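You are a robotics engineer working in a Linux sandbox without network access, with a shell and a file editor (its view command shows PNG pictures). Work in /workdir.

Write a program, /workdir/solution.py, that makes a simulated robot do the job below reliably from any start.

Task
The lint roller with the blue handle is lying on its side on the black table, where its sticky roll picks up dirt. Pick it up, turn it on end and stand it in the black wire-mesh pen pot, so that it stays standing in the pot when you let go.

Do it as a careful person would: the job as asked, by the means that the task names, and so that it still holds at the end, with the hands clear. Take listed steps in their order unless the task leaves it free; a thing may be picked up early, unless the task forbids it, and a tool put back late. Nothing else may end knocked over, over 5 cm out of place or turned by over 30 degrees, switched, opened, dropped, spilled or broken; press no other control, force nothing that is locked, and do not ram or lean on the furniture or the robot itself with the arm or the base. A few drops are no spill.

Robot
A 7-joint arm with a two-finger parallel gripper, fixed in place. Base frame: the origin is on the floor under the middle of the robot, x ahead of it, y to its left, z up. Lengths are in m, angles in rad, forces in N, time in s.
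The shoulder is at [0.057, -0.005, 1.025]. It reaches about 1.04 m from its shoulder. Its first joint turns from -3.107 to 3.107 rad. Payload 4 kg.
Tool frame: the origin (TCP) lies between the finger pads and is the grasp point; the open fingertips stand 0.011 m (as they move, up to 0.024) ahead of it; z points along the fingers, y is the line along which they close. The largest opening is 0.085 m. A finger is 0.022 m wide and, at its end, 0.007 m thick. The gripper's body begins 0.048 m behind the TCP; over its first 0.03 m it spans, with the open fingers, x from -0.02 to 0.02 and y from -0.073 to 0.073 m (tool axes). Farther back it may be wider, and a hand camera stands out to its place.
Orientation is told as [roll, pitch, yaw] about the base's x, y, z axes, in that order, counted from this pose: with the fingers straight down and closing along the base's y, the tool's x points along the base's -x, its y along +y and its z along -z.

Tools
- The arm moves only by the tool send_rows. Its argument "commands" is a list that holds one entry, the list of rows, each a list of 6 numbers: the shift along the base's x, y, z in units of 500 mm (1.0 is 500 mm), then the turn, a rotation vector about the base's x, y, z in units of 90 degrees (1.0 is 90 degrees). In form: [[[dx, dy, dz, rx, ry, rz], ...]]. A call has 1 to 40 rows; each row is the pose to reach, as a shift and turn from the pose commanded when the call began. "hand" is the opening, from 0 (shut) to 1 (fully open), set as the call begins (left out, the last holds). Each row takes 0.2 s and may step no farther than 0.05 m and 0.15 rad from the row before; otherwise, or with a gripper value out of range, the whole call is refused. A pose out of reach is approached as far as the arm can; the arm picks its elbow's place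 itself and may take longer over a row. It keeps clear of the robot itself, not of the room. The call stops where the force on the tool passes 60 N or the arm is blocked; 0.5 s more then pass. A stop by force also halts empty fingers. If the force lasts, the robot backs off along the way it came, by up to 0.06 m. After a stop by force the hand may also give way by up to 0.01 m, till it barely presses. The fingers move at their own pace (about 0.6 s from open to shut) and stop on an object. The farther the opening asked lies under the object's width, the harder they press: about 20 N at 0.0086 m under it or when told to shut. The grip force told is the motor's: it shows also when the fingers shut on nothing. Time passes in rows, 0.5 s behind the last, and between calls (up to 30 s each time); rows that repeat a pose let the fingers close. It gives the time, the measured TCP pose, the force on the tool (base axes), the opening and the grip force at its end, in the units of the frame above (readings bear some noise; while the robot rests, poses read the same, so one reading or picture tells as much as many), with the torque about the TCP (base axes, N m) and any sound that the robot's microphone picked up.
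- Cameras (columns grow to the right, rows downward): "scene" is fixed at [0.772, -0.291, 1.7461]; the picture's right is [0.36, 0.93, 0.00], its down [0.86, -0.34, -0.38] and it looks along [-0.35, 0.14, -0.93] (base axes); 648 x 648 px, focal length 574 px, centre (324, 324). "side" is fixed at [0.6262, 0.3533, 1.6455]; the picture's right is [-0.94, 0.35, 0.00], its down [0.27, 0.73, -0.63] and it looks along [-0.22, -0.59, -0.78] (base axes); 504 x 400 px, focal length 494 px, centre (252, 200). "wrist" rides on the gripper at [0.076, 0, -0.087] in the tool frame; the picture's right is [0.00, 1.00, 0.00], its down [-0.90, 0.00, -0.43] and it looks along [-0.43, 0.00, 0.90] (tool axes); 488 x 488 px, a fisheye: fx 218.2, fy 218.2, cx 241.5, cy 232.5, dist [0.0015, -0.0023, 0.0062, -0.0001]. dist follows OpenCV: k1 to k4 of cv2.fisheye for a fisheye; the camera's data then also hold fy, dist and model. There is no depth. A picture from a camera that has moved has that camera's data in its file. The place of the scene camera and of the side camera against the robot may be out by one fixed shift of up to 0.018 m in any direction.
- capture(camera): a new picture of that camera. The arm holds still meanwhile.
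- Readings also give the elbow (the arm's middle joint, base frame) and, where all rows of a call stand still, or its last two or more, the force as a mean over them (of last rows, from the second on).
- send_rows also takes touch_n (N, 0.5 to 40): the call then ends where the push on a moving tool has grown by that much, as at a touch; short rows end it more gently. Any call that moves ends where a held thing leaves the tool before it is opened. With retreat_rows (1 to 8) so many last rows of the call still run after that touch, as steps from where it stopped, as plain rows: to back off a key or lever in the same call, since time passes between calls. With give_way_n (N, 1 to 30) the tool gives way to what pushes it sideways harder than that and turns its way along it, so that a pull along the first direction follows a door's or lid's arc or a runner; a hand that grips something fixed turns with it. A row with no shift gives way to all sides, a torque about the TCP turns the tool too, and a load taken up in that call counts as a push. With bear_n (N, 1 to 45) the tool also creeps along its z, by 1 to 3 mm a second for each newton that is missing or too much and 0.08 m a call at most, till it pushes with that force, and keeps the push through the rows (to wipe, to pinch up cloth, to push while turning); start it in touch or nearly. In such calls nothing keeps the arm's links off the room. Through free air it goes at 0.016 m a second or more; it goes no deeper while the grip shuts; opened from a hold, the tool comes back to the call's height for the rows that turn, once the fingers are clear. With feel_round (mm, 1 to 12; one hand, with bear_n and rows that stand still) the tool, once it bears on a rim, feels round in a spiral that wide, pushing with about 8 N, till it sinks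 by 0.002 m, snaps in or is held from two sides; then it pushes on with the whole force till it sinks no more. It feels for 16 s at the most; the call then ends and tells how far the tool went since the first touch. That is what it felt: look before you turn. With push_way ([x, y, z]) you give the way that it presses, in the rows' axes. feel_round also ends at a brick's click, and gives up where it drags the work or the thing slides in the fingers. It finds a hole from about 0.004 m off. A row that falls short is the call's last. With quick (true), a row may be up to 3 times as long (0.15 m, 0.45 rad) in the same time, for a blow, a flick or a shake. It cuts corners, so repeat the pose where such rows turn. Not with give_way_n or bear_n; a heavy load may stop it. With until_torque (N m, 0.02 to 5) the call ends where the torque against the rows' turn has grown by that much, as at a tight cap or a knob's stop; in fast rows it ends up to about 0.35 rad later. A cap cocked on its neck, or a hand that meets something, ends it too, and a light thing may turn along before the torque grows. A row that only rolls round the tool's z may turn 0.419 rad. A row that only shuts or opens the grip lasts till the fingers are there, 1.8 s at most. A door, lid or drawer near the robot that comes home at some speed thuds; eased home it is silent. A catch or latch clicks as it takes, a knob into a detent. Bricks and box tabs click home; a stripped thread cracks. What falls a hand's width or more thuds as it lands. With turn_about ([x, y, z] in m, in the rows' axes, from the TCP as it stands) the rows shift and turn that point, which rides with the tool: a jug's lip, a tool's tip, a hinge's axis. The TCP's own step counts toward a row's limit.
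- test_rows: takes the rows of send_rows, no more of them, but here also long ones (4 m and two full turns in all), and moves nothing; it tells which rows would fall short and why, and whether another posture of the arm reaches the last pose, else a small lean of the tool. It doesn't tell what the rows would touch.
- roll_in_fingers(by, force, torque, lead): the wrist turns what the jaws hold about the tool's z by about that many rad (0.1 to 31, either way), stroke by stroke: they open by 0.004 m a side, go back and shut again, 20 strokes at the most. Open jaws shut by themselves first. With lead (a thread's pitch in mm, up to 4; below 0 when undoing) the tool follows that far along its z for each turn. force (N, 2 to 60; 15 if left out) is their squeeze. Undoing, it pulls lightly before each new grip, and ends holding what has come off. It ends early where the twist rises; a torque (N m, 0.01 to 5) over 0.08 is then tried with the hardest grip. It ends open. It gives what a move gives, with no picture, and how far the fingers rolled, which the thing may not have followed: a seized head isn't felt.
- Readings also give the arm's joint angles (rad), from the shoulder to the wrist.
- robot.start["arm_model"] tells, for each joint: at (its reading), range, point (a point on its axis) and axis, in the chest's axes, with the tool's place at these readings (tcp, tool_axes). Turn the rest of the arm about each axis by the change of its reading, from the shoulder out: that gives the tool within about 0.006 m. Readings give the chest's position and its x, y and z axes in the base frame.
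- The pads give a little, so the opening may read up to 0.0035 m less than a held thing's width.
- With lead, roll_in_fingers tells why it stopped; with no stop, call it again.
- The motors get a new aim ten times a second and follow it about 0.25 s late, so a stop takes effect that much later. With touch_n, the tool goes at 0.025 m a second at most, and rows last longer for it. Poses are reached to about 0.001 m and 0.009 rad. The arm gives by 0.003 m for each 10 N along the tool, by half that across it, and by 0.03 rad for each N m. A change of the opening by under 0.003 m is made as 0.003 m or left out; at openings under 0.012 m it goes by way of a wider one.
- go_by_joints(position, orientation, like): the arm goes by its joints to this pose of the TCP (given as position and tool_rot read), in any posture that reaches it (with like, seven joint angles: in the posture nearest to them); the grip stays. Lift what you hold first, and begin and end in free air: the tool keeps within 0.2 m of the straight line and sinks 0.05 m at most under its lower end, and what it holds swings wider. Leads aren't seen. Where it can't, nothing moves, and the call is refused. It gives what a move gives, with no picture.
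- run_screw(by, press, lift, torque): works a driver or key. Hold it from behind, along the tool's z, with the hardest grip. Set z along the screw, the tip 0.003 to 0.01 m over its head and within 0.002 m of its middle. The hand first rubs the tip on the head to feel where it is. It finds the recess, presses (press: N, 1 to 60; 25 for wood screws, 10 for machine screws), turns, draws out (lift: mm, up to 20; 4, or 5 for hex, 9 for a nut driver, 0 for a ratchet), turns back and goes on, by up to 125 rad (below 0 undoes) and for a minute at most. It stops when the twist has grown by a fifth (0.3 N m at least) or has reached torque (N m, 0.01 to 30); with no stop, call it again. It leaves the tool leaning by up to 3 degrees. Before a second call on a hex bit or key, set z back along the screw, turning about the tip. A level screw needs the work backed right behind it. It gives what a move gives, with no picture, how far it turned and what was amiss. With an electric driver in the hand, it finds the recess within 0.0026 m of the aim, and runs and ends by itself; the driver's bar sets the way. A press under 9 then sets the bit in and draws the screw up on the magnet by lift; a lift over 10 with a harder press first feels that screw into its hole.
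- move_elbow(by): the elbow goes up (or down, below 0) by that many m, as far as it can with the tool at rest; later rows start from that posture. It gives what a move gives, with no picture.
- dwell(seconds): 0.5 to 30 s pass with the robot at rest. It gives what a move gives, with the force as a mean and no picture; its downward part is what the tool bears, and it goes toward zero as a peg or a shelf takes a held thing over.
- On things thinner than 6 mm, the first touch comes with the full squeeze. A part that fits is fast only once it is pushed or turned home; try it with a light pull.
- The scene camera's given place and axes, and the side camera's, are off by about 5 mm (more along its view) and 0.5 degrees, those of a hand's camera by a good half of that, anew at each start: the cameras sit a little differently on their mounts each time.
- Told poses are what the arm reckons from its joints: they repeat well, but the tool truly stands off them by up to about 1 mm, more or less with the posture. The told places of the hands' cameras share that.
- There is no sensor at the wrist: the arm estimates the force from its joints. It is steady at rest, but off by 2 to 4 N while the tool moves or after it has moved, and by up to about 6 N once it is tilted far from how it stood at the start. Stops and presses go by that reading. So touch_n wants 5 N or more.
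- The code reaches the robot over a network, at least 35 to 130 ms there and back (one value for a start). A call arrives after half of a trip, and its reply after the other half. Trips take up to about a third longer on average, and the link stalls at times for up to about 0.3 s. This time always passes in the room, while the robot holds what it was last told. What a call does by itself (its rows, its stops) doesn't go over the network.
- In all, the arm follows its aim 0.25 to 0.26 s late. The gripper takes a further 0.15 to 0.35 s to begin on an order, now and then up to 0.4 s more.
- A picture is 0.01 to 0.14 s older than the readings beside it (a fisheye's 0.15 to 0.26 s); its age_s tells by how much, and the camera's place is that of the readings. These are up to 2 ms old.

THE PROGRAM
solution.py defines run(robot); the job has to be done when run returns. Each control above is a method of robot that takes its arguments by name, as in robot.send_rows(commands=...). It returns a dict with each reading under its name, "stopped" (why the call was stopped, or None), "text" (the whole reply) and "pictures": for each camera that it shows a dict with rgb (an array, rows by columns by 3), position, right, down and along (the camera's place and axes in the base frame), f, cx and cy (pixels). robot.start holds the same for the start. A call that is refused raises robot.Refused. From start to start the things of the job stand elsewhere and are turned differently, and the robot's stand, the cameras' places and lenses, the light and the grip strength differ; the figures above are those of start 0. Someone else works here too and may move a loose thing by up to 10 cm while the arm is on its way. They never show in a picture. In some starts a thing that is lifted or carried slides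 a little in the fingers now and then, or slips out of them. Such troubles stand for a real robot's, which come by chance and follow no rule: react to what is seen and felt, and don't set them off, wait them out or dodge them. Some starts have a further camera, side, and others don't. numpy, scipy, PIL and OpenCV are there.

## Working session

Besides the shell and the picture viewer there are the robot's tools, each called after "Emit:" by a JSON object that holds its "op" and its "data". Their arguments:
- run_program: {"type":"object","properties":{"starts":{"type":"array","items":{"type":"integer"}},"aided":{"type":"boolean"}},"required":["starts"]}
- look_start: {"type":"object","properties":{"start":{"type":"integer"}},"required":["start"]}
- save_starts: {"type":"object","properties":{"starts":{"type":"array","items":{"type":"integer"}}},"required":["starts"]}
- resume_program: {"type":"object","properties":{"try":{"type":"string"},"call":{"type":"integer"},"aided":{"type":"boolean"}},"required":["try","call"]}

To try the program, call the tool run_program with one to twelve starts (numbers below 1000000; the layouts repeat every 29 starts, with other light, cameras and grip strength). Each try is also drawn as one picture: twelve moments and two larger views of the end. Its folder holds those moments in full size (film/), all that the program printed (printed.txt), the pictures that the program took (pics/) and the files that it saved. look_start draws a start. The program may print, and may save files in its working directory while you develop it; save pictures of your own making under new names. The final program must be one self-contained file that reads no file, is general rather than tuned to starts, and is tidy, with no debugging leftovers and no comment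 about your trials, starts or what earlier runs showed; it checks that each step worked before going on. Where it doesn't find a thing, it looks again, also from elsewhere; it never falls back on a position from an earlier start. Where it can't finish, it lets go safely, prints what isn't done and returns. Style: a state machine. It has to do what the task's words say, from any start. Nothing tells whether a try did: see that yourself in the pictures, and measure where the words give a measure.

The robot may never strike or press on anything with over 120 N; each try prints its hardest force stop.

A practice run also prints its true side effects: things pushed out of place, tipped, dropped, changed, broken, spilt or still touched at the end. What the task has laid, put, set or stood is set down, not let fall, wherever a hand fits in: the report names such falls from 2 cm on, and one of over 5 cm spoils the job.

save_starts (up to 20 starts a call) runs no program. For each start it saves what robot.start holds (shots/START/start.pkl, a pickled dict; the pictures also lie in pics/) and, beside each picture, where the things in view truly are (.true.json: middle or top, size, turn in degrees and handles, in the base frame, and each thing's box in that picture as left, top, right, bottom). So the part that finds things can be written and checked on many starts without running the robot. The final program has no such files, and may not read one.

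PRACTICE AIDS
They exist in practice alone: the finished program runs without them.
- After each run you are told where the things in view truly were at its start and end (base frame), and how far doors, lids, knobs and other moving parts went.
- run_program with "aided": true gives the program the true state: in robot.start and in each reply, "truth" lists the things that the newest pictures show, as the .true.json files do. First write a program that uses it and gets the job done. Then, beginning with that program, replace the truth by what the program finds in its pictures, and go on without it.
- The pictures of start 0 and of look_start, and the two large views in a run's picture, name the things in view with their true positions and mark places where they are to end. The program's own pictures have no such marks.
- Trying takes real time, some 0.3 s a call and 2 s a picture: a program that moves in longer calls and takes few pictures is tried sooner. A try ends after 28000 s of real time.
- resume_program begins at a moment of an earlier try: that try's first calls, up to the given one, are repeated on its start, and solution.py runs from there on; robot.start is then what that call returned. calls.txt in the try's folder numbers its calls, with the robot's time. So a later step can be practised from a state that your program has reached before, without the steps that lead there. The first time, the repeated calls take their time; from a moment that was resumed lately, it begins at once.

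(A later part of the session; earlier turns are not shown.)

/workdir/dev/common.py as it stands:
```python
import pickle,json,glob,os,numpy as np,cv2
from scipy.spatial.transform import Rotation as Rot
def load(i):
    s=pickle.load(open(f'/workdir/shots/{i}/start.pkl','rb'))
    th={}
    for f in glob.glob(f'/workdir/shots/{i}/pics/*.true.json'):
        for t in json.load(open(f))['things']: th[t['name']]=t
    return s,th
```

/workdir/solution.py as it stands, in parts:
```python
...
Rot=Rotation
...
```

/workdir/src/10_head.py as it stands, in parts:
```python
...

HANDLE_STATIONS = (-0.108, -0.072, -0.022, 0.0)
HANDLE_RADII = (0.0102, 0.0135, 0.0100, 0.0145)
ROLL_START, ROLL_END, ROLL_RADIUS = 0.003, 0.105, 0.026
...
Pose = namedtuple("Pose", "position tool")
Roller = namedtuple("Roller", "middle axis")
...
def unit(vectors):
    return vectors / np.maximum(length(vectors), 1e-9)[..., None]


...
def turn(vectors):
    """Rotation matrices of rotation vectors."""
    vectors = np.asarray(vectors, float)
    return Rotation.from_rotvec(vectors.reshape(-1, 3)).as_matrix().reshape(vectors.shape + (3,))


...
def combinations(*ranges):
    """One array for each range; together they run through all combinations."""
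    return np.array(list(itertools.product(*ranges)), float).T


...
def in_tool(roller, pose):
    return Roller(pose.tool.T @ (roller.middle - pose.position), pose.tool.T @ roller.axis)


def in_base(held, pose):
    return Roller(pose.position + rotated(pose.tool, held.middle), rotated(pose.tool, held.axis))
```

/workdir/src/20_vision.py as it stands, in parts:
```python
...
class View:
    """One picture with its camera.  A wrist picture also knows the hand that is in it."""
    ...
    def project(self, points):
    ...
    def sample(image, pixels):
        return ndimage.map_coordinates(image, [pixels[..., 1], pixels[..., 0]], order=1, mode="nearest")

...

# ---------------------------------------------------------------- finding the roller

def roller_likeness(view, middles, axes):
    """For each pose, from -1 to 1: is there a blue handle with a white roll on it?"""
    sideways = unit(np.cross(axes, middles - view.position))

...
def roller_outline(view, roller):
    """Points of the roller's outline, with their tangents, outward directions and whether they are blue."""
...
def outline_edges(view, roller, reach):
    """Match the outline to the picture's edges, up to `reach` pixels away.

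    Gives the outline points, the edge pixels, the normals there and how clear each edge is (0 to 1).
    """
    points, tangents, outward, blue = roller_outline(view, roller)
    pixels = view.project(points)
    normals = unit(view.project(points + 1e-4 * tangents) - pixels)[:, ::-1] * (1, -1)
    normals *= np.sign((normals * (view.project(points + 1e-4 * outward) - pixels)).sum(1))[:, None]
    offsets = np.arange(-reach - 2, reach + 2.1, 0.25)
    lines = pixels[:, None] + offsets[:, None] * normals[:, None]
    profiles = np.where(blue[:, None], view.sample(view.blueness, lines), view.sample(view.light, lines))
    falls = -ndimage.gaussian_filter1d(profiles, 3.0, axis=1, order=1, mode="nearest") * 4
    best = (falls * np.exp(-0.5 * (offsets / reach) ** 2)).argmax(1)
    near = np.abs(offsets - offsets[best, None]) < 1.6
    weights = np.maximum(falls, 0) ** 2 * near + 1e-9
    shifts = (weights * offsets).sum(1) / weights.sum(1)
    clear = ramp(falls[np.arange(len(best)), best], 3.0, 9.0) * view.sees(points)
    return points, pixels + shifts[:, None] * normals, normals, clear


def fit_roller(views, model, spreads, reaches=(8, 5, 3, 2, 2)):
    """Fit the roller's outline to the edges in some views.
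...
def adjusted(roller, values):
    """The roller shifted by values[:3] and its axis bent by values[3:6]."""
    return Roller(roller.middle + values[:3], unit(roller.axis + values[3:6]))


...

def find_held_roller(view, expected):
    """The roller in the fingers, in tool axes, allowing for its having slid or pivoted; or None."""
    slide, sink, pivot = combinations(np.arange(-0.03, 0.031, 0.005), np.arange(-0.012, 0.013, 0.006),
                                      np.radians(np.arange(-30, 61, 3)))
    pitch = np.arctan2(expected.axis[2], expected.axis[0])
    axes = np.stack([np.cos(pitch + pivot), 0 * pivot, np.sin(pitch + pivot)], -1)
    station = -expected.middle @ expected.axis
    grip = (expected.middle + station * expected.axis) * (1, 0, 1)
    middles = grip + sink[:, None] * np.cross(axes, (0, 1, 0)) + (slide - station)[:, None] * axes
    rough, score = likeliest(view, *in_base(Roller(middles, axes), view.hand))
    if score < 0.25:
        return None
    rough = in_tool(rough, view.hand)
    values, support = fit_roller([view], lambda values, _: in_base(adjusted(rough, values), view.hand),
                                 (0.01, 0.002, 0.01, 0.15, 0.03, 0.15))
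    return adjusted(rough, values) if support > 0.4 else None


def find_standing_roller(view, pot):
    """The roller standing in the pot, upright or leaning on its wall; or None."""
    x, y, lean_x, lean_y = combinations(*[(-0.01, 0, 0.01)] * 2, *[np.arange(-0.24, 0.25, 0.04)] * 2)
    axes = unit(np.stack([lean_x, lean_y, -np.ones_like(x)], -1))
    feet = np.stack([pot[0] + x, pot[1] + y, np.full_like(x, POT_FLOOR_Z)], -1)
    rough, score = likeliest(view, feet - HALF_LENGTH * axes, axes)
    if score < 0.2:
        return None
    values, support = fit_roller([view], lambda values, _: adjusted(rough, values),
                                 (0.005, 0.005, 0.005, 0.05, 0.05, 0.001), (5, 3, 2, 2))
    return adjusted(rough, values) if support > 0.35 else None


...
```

View /workdir/v/c.png

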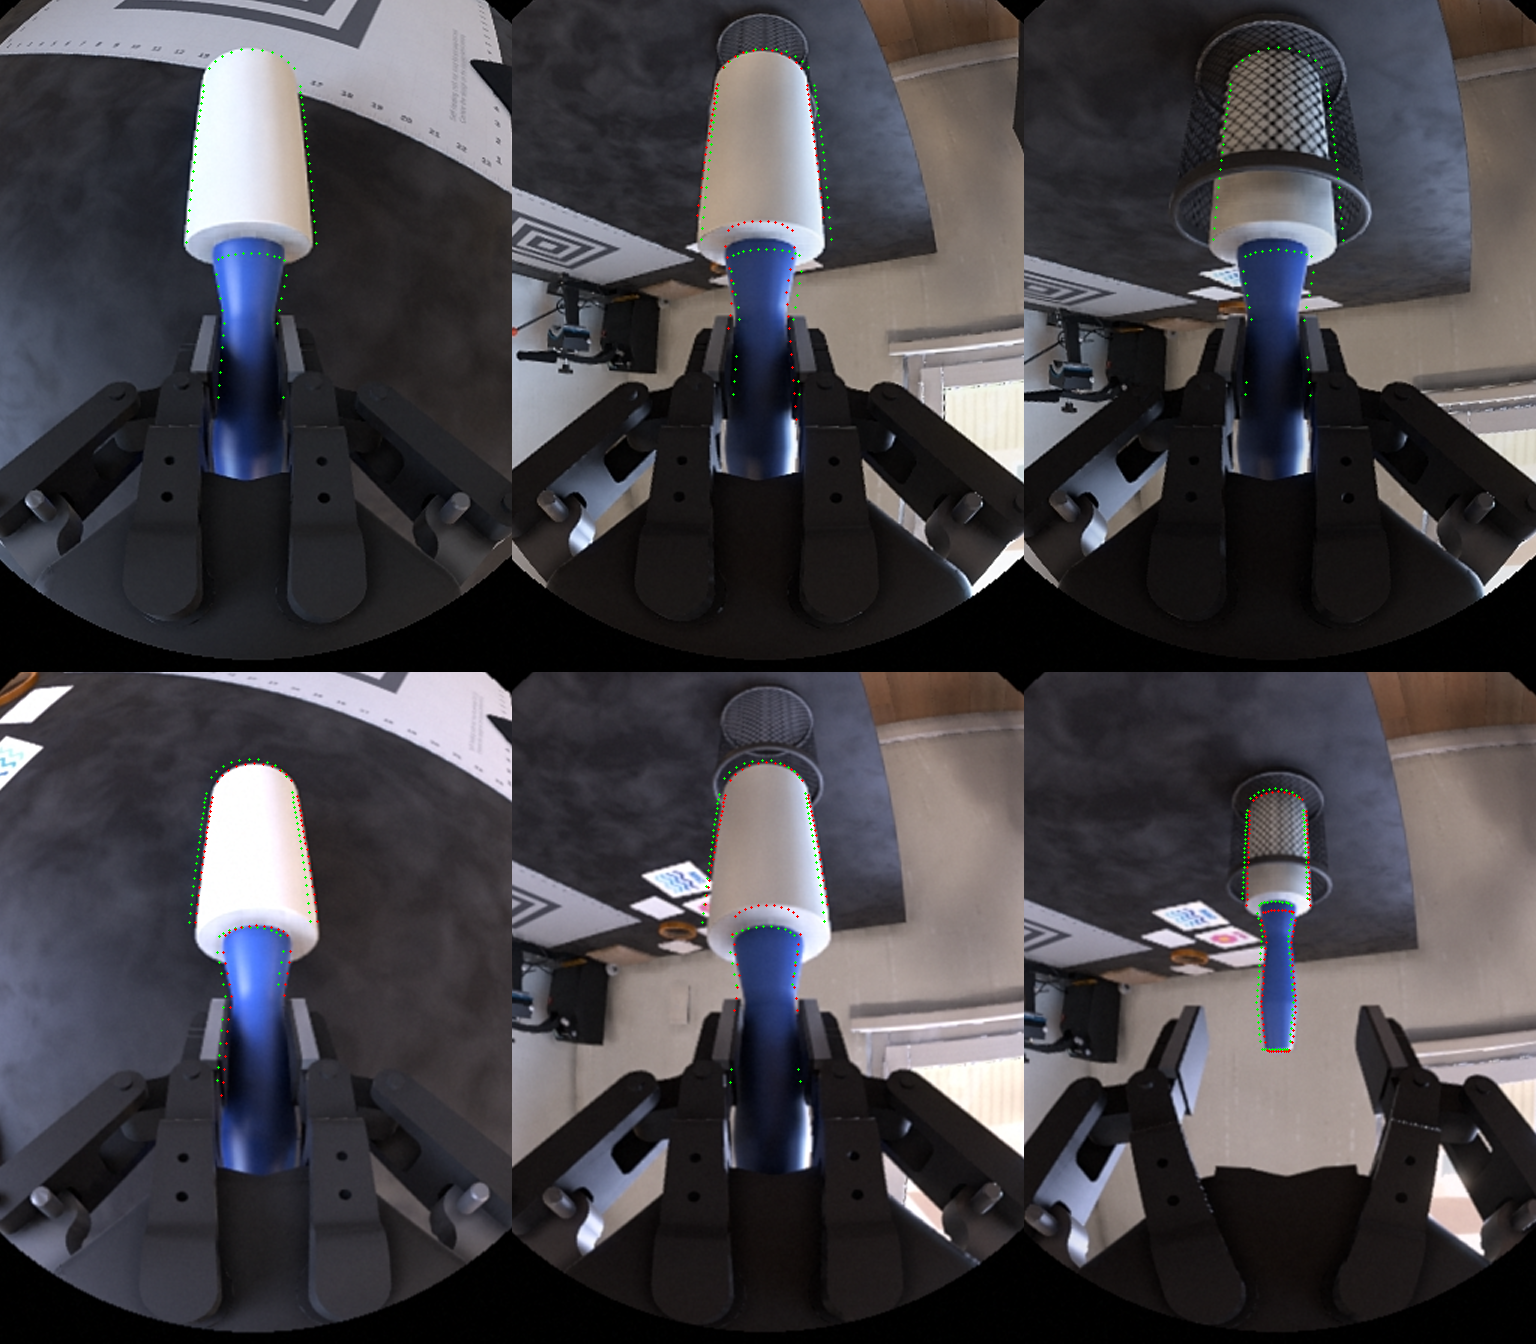

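```bash
cd /workdir/dev && python3 - <<'EOF'
from common import *
log=pickle.load(open('../runs/004_start14/log.pkl','rb'))
for t in log[0][-1]:
    if t['name'] in('lint roller','sticky roll','pen pot') or 'handle' in t['name']: print(t)
for r in ('003_start9','004_start9','004_start14','005_start9','005_start26'):
    try:
        log=pickle.load(open(f'../runs/{r}/log.pkl','rb'));print(r,[(l[0],l[1][0]) for l in log if l[1]=='wrist'])
    except Exception as e: print(r,e)
log=pickle.load(open('../runs/004_start14/log.pkl','rb'))
ims=[cv2.resize(l[2]['rgb'][20:260,170:320,::-1],None,fx=3.4,fy=3.4,interpolation=cv2.INTER_CUBIC) for l in log if l[1]=='wrist' and l[0] in('pre2','top','half')]
cv2.imwrite('../v/c.png',np.hstack(ims))
EOF
```

```text
{'name': 'lint roller', 'centre': [0.762, -0.159, 0.786], 'size': [0.216, 0.029, 0.029], 'yaw': 24.0, 'tilt': 6, 'foot_top_z': [0.77, 0.801], 'handles': [[0.711, -0.183, 0.786]]}
{'name': 'pen pot', 'centre': [0.449, -0.119, 0.809], 'size': [0.08, 0.08, 0.098], 'yaw': 127.0, 'tilt': 0, 'foot_top_z': [0.76, 0.858]}
{'name': 'sticky roll', 'centre': [0.811, -0.137, 0.786], 'moves': 'turns', 'axis': [0.91, 0.41, 0.0], 'pivot': [0.811, -0.137, 0.786], 'now': 0.0, 'shut_open': [0.0, 360.0]}
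003_start9 [('overpot', 'w'), ('pre', 'w'), ('pre2', 'w'), ('at', 'w'), ('shut', 'w'), ('lift', 'w'), ('lift2', 'w'), ('near', 'w'), ('top', 'w'), ('half', 'w'), ('down', 'w'), ('open', 'w'), ('back', 'w')]
004_start9 [('pre', 'w'), ('pre2', 'w'), ('at', 'w'), ('shut', 'w'), ('lift', 'w'), ('lift2', 'w'), ('near', 'w'), ('top', 'w'), ('half', 'w'), ('down', 'w'), ('open', 'w'), ('back', 'w')]
004_start14 [('pre', 'w'), ('pre2', 'w'), ('at', 'w'), ('shut', 'w'), ('lift', 'w'), ('lift2', 'w'), ('near', 'w'), ('top', 'w'), ('half', 'w'), ('down', 'w'), ('open', 'w'), ('back', 'w')]
005_start9 [('lift -0.04 40', 'w'), ('left', 'w'), ('lift -0.027 40', 'w'), ('left', 'w'), ('lift -0.02 40', 'w'), ('left', 'w'), ('lift -0.027 25', 'w'), ('left', 'w'), ('lift -0.027 0', 'w'), ('left', 'w'), ('lift -0.04 40', 'w'), ('left', 'w'), ('lift -0.033 40', 'w'), ('left', 'w'), ('lift -0.027 48', 'w'), ('left', 'w')]
005_start26 [('lift -0.04 40', 'w'), ('left', 'w'), ('lift -0.027 40', 'w'), ('left', 'w'), ('lift -0.02 40', 'w'), ('left', 'w'), ('lift -0.027 25', 'w'), ('left', 'w'), ('lift -0.027 0', 'w'), ('left', 'w'), ('lift -0.04 40', 'w'), ('left', 'w'), ('lift -0.033 40', 'w'), ('left', 'w'), ('lift -0.027 48', 'w'), ('left', 'w')]
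```

View /workdir/v/c.png

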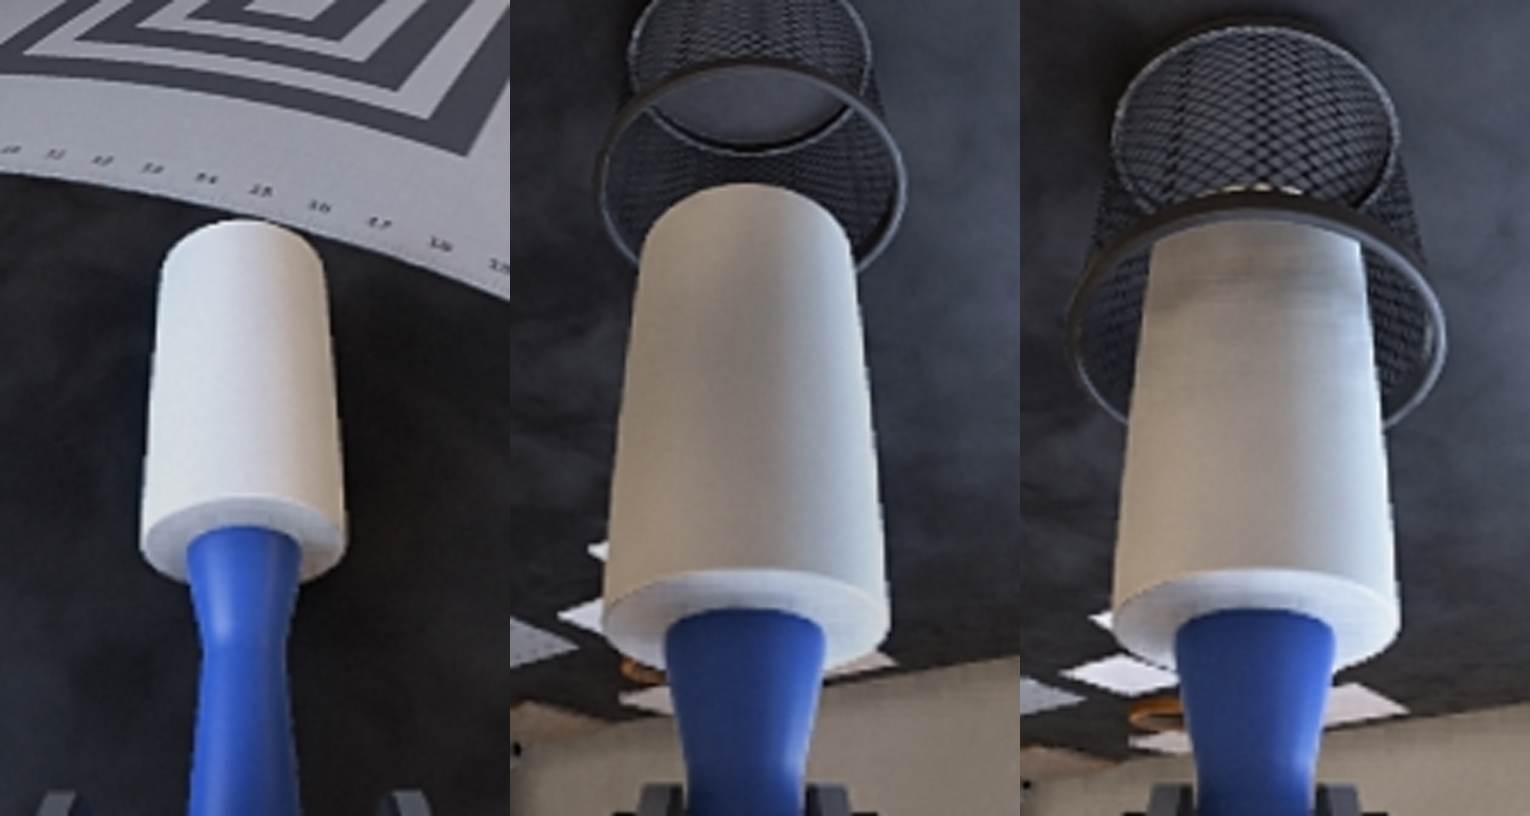

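```bash
cd /workdir/dev && cat > calib.py <<'EOF'
from common import *
import sys,time
from scipy.optimize import least_squares
exec(open('../src/10_head.py').read()+open('../src/20_vision.py').read()+open('../src/30_plan.py').read())
np.set_printoptions(precision=2,suppress=True,linewidth=200)
R0=np.diag([-1.,1,-1])
runs=['004_start14','004_start9','005_start9','005_start26']
data=[]
for k,run in enumerate(runs):
  for tag,cam,p,last,truth in pickle.load(open(f'../runs/{run}/log.pkl','rb')):
    th={t['name']:t for t in truth}
    if cam!='wrist' or tag in('down','open','back','half','overpot') or 'sticky roll' not in th or 'lint roller' not in th: continue
    hand=Pose(np.array(last['position']),Rot.from_euler('xyz',last['tool_rot']).as_matrix()@R0)
    v=View(p,hand,last['grip_width']);v.p0=v.position.copy();v.a0=v.axes.copy()
    data.append((k,v,Roller(np.array(th['lint roller']['centre']),unit(np.array(th['sticky roll']['axis']))),tag))
base=np.array([0.026,0.003,0.105,0.0,0.0145,0.0100,0.0135,-0.108,0.0102])
def setup(x):
    global ROLL_RADIUS,ROLL_START,ROLL_END,HANDLE_STATIONS,HANDLE_RADII
    s=base+x[:9]*1e-3
    ROLL_RADIUS,ROLL_START,ROLL_END=s[:3];HANDLE_STATIONS=(s[7],-0.072,-0.022,s[3]);HANDLE_RADII=(s[8],s[6],s[5],s[4])
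    for k,v,r,tag in data:
        m=x[9+6*k:15+6*k]
        v.position=v.p0+v.hand.tool@m[:3]*1e-3;v.axes=v.a0@turn(v.hand.tool@np.radians(m[3:])).T
x=np.zeros(9+6*len(runs))
for reach in(14,12,10,7,5,4,3):
    setup(x);ms=[outline_edges(v,r,reach) for k,v,r,_ in data]
    def res(x):
        setup(x);o=[]
        for (k,v,r,_),(p,e,n,c) in zip(data,ms):
            o.append(((v.project(roller_outline(v,r)[0])-e)*n).sum(1)*c)
        return np.concatenate(o+[x[:9]*(3 if reach>7 else 0.3),x[9:]*np.tile([.3,.3,.3,4,4,4],len(runs))])
    x=least_squares(res,x,loss='cauchy',f_scale=0.3*reach,diff_step=None,x_scale=1,max_nfev=8).x
    print(reach,'shape',base*1000+x[:9])
print(x[9:].reshape(-1,6))
setup(x)
for k,v,r,tag in data[:16]:
    p,e,n,c=outline_edges(v,r,4);m=((e-v.project(p))*n).sum(1)
    parts=np.split(np.arange(len(p)),np.cumsum([22,22,20,20,11,11]))
    print(k,tag,np.array([np.median(m[i][c[i]>.5]) if (c[i]>.5).any() else np.nan for i in parts]))
EOF
python3 calib.py
```

```text
14 shape [  26.43    3.2   103.61    1.46   14.91    9.84   13.5  -108.22   10.23]
12 shape [  26.49    3.26  104.09    1.62   15.29    9.88   13.5  -108.19   10.35]
10 shape [  26.5     3.32  104.16    1.68   15.27    9.9    13.51 -108.19   10.34]
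7 shape [  26.43    3.73  104.27    2.03   15.26    9.92   13.42 -132.59    8.58]
5 shape [  26.44    3.92  104.48    2.23   15.2     9.92   13.45 -131.73    8.37]
4 shape [  26.45    3.99  104.6     2.32   15.17    9.92   13.46 -132.4     8.27]
3 shape [  26.46    4.03  104.72    2.37   15.16    9.93   13.44 -133.43    8.17]
[[-0.52  1.88 -6.3   0.08 -0.09  0.48]
 [ 1.33 -2.5  -0.8   0.08  0.43 -0.05]
 [ 0.77 -2.42 -0.81  0.05  0.49  0.08]
 [-2.89 -1.96 -0.08 -0.09  0.99 -0.03]]
0 pre [ 0.28 -0.27 -0.07 -0.1   0.29 -0.21  0.07]
0 pre2 [-1.89  1.91 -2.06  2.34 -0.23  1.91  2.14]
0 at [-0.96  0.24 -1.1   0.72   nan -0.63 -0.74]
0 shut [ 0.75 -0.08 -0.18 -0.08   nan  0.04  0.18]
0 lift [ 0.24  0.31 -0.26  0.48   nan  0.76  0.81]
0 lift2 [ 1.03 -0.28  0.21 -0.02   nan  0.51  0.46]
0 near [ 2.37 -1.32  1.41 -1.53   nan -0.7  -2.16]
0 top [ 2.07 -1.04  1.14 -1.09   nan -0.1  -1.62]
1 pre [ 0.02  0.22 -0.42  0.33 -0.22 -0.04  0.21]
1 pre2 [ 1.15 -1.06  0.29 -0.93  0.32 -1.24 -0.79]
1 at [-0.62  0.52 -1.05  0.79   nan -0.2  -0.26]
1 shut [ 0.3   0.5   0.25 -0.3    nan  0.04  0.19]
1 lift [-0.22  0.41 -0.57  0.56   nan -0.29  0.01]
1 lift2 [-1.09  1.11 -0.82  1.49   nan  1.43  1.08]
1 near [ 0.81 -0.78  0.92 -0.62   nan  0.87 -0.3 ]
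1 top [ 1.35 -1.92  1.16 -1.11   nan  0.72  0.79]
```

```bash
cd /workdir && python3 - <<'EOF'
p='src/10_head.py';s=open(p).read()
s=s.replace("HANDLE_STATIONS = (-0.108, -0.072, -0.022, 0.0)","HANDLE_STATIONS = (-0.108, -0.072, -0.022, 0.002)").replace("(0.0102, 0.0135, 0.0100, 0.0145)","(0.0102, 0.0135, 0.0099, 0.0151)")
open(p,'w').write(s)
p='src/20_vision.py';s=open(p).read()
s=s.replace("""    shifts = (weights * offsets).sum(1) / weights.sum(1)
""","""    shifts = (weights * offsets).sum(1) / weights.sum(1) - np.where(blue, 0, WHITE_GLOW)
""")
s=s.replace("""# ---------------------------------------------------------------- finding the roller
""","""# ---------------------------------------------------------------- finding the roller

WHITE_GLOW = 0.6  # pixels by which the white roll looks wider, on each side, than it is

""")
old=s[s.index("def find_held_roller"):s.index("def find_standing_roller")]
new='''def find_held_roller(view, expected):
    """The roller in the fingers, in tool axes, allowing for its having slid or pivoted; or None."""
    slide, sink, pivot = combinations(np.arange(-0.045, 0.031, 0.003), np.arange(-0.012, 0.013, 0.004),
                                      np.radians(np.arange(-30, 61, 2)))
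    pitch = np.arctan2(expected.axis[2], expected.axis[0])
    axes = np.stack([np.cos(pitch + pivot), 0 * pivot, np.sin(pitch + pivot)], -1)
    station = -expected.middle @ expected.axis
    grip = (expected.middle + station * expected.axis) * (1, 0, 1)
    middles = grip + sink[:, None] * np.cross(axes, (0, 1, 0)) + (slide - station)[:, None] * axes
    scores = roller_likeness(view, *in_base(Roller(middles, axes), view.hand))
    likely = [Roller(middles[i], axes[i]) for i in np.argsort(-scores)[:40:8] if scores[i] > 0.25]
    found, best = None, 0.45
    for rough in [expected] + likely:
        values, support = fit_roller([view], lambda values, _: in_base(adjusted(rough, values), view.hand),
                                     (0.01, 0.002, 0.01, 0.15, 0.03, 0.15), (18, 12, 8, 5, 3, 2))
        if support > best:
            found, best = adjusted(rough, values), support
    return found


'''
s=s.replace(old,new);open(p,'w').write(s)
EOF
cd dev && cat > t_held.py <<'EOF'
from common import *
import sys,time
exec(open('../src/10_head.py').read()+open('../src/20_vision.py').read()+open('../src/30_plan.py').read())
np.set_printoptions(precision=1,suppress=True,linewidth=200)
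R0=np.diag([-1.,1,-1])
M={'004_start14':(-.5,1.9,-6.3),'004_start9':(1.3,-2.5,-.8),'005_start9':(.8,-2.4,-.8),'005_start26':(-2.9,-2,0)}
for run in M:
  log=pickle.load(open(f'../runs/{run}/log.pkl','rb'))
  for tag,cam,p,last,truth in log:
    th={t['name']:t for t in truth}
    if cam!='wrist' or not tag.startswith(('shut','lift','near','top','half','down')):continue
    hand=Pose(np.array(last['position']),Rot.from_euler('xyz',last['tool_rot']).as_matrix()@R0)
    v=View(p,hand,last['grip_width']);v.position+=hand.tool@np.array(M[run])*1e-3
    r=Roller(np.array(th['lint roller']['centre']),unit(np.array(th['sticky roll']['axis'])))
    h=in_tool(r,hand);a=np.array([np.cos(.6),0,np.sin(.6)]);exp=Roller(0.03*a+(0,0,0.004),a);t=time.time()
    f=find_held_roller(v,exp);t=time.time()-t
    if f is None: print(run,tag,None);continue
    sup=fit_roller([v],lambda values,_: in_base(adjusted(f,values),hand),(1e-5,)*6,(2,))[1]
    print(run,tag,f'{1000*(f.middle-h.middle)} pitch {np.degrees(np.arctan2(f.axis[2],f.axis[0])-np.arctan2(h.axis[2],h.axis[0])):.1f} side {np.degrees(f.axis[1]-h.axis[1]):.1f} end {1000*(f.middle+.108*f.axis-h.middle-.108*h.axis)} sup {sup:.2f} {t:.2f}s')
EOF
python3 t_held.py
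```

```text
004_start14 shut [0.5 0.4 0.4] pitch 0.2 side -0.2 end [0.2 0.1 0.7] sup 0.94 0.33s
004_start14 lift [ 1.2  0.7 -0.4] pitch 0.3 side -0.2 end [0.8 0.3 0. ] sup 0.88 0.30s
004_start14 lift2 [ 0.9  0.3 -0.3] pitch 0.3 side -0.2 end [ 0.5 -0.1  0.2] sup 0.81 0.30s
004_start14 near [-0.4 -0.5 -0.9] pitch 0.3 side -0.2 end [-0.8 -1.  -0.5] sup 0.91 0.31s
004_start14 top [-0.  -0.3 -1.3] pitch 0.3 side -0.2 end [-0.4 -0.7 -0.8] sup 0.89 0.31s
004_start14 half [-0.3 -0.1 -2.6] pitch 3.9 side -0.4 end [-5.2 -0.7  2.8] sup 0.82 0.30s
004_start14 down [-0.2 -0.4 -0.9] pitch 0.6 side -0.3 end [-1. -1. -0.] sup 0.69 0.32s
004_start9 shut [-0.4  0.1 -1. ] pitch 1.1 side -0.2 end [-1.8 -0.2  0.6] sup 0.96 0.31s
004_start9 lift [-0.7  0.4 -0.5] pitch 1.0 side 0.3 end [-2.2  0.9  0.7] sup 0.92 0.31s
004_start9 lift2 [ 0.2  1.  -0.8] pitch 0.5 side 0.1 end [-0.7  1.1 -0.2] sup 0.83 0.33s
004_start9 near [-0.7 -0.5 -0.5] pitch 0.2 side 0.1 end [-1.1 -0.3 -0.3] sup 0.88 0.34s
004_start9 top [ 6.8 -2.   1.5] pitch 5.1 side 1.1 end [-1.   0.   7.1] sup 0.72 0.33s
004_start9 half [ 6.9 -1.3  5.1] pitch 4.0 side 0.3 end [ 0.4 -0.7  9. ] sup 0.70 0.32s
004_start9 down [-1.  -0.6 -0.4] pitch 1.4 side 0.4 end [-3.2  0.2  1.1] sup 0.83 0.31s
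005_start9 lift -0.04 40 [-1.   0.4 -1.3] pitch 0.7 side 0.2 end [-2.   0.7 -0.5] sup 0.89 0.32s
005_start9 lift -0.027 40 [ 0.1  0.4 -1. ] pitch 1.3 side -0.2 end [-1.5 -0.   1. ] sup 0.88 0.34s
005_start9 lift -0.02 40 [-0.3 -0.1 -1.3] pitch 1.1 side -0.0 end [-1.6 -0.1  0.2] sup 0.89 0.33s
005_start9 lift -0.027 25 [ 0.1 -0.2 -1.5] pitch 1.3 side 0.0 end [-1.  -0.1  0.8] sup 0.92 0.31s
005_start9 lift -0.027 0 [ 0.4  0.3 -1. ] pitch 0.6 side -0.2 end [ 0.4 -0.1  0. ] sup 0.80 0.34s
005_start9 lift -0.04 40 [-1.2  0.3 -0.1] pitch 0.5 side -0.0 end [-2.   0.3  0.5] sup 0.87 0.32s
005_start9 lift -0.033 40 [-0.4  0.3 -1.7] pitch 1.0 side -0.1 end [-1.7  0.1 -0.3] sup 0.97 0.30s
005_start9 lift -0.027 48 [-0.9  0.9 -0.7] pitch 0.8 side -0.1 end [-2.2  0.8  0.2] sup 0.85 0.33s
005_start26 lift -0.04 40 [-1.6 -0.3 -0.8] pitch 1.2 side 0.0 end [-3.1 -0.3  0.9] sup 0.90 0.33s
005_start26 lift -0.027 40 [-1.9 -0.8 -0.4] pitch 1.1 side -0.0 end [-3.3 -0.9  1.2] sup 0.89 0.32s
005_start26 lift -0.02 40 [-1.6 -0.1 -0.6] pitch 1.4 side 0.1 end [-3.4  0.2  1.4] sup 0.85 0.33s
005_start26 lift -0.027 25 [-1.2 -0.2 -1.3] pitch 1.6 side -0.2 end [-2.6 -0.5  1.4] sup 0.88 0.32s
005_start26 lift -0.027 0 [-0.2  0.4 -0.7] pitch 0.3 side -0.2 end [-0.2  0.  -0.2] sup 0.72 0.33s
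005_start26 lift -0.04 40 [-1.8 -0.8 -0.8] pitch 1.0 side 0.1 end [-3.  -0.6  0.6] sup 0.94 0.33s
005_start26 lift -0.033 40 [-1.2 -0.5 -0.9] pitch 1.4 side -0.1 end [-3.  -0.7  1.1] sup 0.92 0.35s
005_start26 lift -0.027 48 [-1.4 -0.7 -0.3] pitch 1.3 side 0.0 end [-3.2 -0.6  1.3] sup 0.88 0.33s
```

```bash
cd /workdir && python3 - <<'EOF'
p='src/20_vision.py';s=open(p).read()
s=s.replace("""    best = (falls * np.exp(""","""    falls[blue] *= view.sample(view.blue, lines[blue] - 2 * normals[blue, None])
    best = (falls * np.exp(""")
s=s.replace("WHITE_GLOW = 0.6 ","WHITE_GLOW = 0.5 ")
open(p,'w').write(s)
EOF
cd dev && python3 t_held.py | cut -c1-120 && sed -n 1,30p t_start.py && python3 t_start.py 2>&1 | tail -42 | cut -c1-170
```

```text
004_start14 shut [0.6 0.4 0.1] pitch 0.3 side -0.1 end [0.3 0.2 0.5] sup 0.94 0.37s
004_start14 lift [ 1.2  0.7 -0.6] pitch 0.3 side -0.2 end [ 0.9  0.4 -0.2] sup 0.88 0.35s
004_start14 lift2 [ 0.9  0.2 -0.2] pitch 0.2 side -0.1 end [0.7 0.  0.1] sup 0.80 0.34s
004_start14 near [-0.5 -0.5 -0.9] pitch 0.1 side -0.3 end [-0.7 -1.  -0.7] sup 0.91 0.33s
004_start14 top [-0.1 -0.3 -1.1] pitch 0.1 side -0.2 end [-0.2 -0.7 -0.9] sup 0.89 0.34s
004_start14 half [-0.3 -0.  -2.6] pitch 3.5 side -0.5 end [-4.7 -0.9  2.3] sup 0.82 0.35s
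004_start14 down [-0.2 -0.4 -0.9] pitch 0.5 side -0.4 end [-0.8 -1.  -0.2] sup 0.70 0.35s
004_start9 shut [-0.3  0.1 -1.4] pitch 1.2 side -0.1 end [-1.8 -0.2  0.3] sup 0.96 0.34s
004_start9 lift [-0.6  0.3 -0.9] pitch 1.1 side 0.3 end [-2.2  1.   0.3] sup 0.91 0.33s
004_start9 lift2 [ 0.2  0.9 -1.1] pitch 0.5 side 0.1 end [-0.6  1.1 -0.5] sup 0.83 0.34s
004_start9 near [-0.8 -0.4 -0.5] pitch 0.1 side 0.0 end [-0.9 -0.4 -0.4] sup 0.88 0.33s
004_start9 top [-0.3 -1.  -0. ] pitch 0.5 side 0.2 end [-1.1 -0.5  0.6] sup 0.85 0.34s
004_start9 half [ 0.1 -1.1 -0.1] pitch 0.0 side 0.1 end [ 0.1 -0.8 -0.1] sup 0.85 0.32s
004_start9 down [-0.8 -0.6 -0.7] pitch 0.8 side 0.3 end [-2.1 -0.   0.2] sup 0.82 0.32s
005_start9 lift -0.04 40 [-0.8  0.4 -1.8] pitch 0.8 side 0.2 end [-2.   0.7 -0.9] sup 0.88 0.31s
005_start9 lift -0.027 40 [ 0.2  0.3 -1.3] pitch 1.4 side -0.2 end [-1.5 -0.   0.7] sup 0.88 0.30s
005_start9 lift -0.02 40 [-0.1 -0.1 -1.6] pitch 1.2 side -0.0 end [-1.6 -0.1  0. ] sup 0.89 0.37s
005_start9 lift -0.027 25 [ 0.1 -0.2 -1.6] pitch 1.3 side 0.1 end [-1.  -0.1  0.6] sup 0.92 0.31s
005_start9 lift -0.027 0 [ 0.4  0.3 -1.2] pitch 0.6 side -0.2 end [ 0.4 -0.1 -0.1] sup 0.80 0.30s
005_start9 lift -0.04 40 [-1.1  0.3 -0.5] pitch 0.5 side 0.0 end [-1.9  0.3  0.1] sup 0.87 0.30s
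005_start9 lift -0.033 40 [-0.3  0.3 -2. ] pitch 1.1 side -0.1 end [-1.7  0.1 -0.5] sup 0.97 0.31s
005_start9 lift -0.027 48 [-0.8  0.9 -1. ] pitch 0.9 side -0.1 end [-2.1  0.8 -0.1] sup 0.84 0.31s
005_start26 lift -0.04 40 [-1.5 -0.3 -1.1] pitch 1.3 side 0.0 end [-3.  -0.3  0.7] sup 0.90 0.31s
005_start26 lift -0.027 40 [-1.8 -0.8 -0.7] pitch 1.2 side -0.0 end [-3.3 -0.9  1. ] sup 0.89 0.32s
005_start26 lift -0.02 40 [-1.5 -0.  -1. ] pitch 1.5 side 0.1 end [-3.3  0.2  1.2] sup 0.85 0.31s
005_start26 lift -0.027 25 [-1.2 -0.2 -1.6] pitch 1.7 side -0.2 end [-2.6 -0.6  1.3] sup 0.88 0.31s
005_start26 lift -0.027 0 [-0.1  0.4 -0.9] pitch 0.3 side -0.2 end [-0.1  0.  -0.4] sup 0.72 0.31s
005_start26 lift -0.04 40 [-1.7 -0.8 -1.1] pitch 1.0 side 0.1 end [-3.  -0.6  0.4] sup 0.94 0.31s
005_start26 lift -0.033 40 [-1.1 -0.5 -1.3] pitch 1.5 side -0.1 end [-3.  -0.7  0.8] sup 0.93 0.33s
005_start26 lift -0.027 48 [-1.1 -0.7 -0.8] pitch 1.5 side 0.0 end [-3.2 -0.6  1. ] sup 0.87 0.32s
from common import *
import sys,time
exec(open('../src/10_head.py').read()+open('../src/20_vision.py').read())
np.set_printoptions(precision=0,suppress=True,linewidth=200)
R0=np.diag([-1.,1,-1])
for i in range(int(sys.argv[1]),int(sys.argv[2])):
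    s,th=load(i);out='%2d'%i
    hand=Pose(np.array(s['position']),Rot.from_euler('xyz',s['tool_rot']).as_matrix()@R0)
    t=time.time()
    for cam,p in s['pictures'].items():
        v=View(p,hand if cam=='wrist' else None,s['grip_width'])
        r=find_lying_roller(v,np.array([0.06,0,0]),1.1)
        tr=th['lint roller']
        if r is None: a='      none     '
        else: a='%4.0f %4.0f %5.1f'%(*(1000*(r.middle-tr['centre']))[:2],(np.degrees(heading(r.axis))-tr['yaw']+180)%360-180)
        P=np.array(th['pen pot']['centre'])
        q,sc=find_pot(v,np.array([0.06,0,0]),0.9,0.002)
        out+=' | %s R %s P %4.0f %4.0f %.2f'%(cam[:2],a,*(1000*(q-P))[:2],sc)
    print(out,'%.1fs'%(time.time()-t))
Traceback (most recent call last):
  File "/workdir/dev/t_start.py", line 6, in <module>
    for i in range(int(sys.argv[1]),int(sys.argv[2])):
                       ~~~~~~~~^^^
IndexError: list index out of range
```

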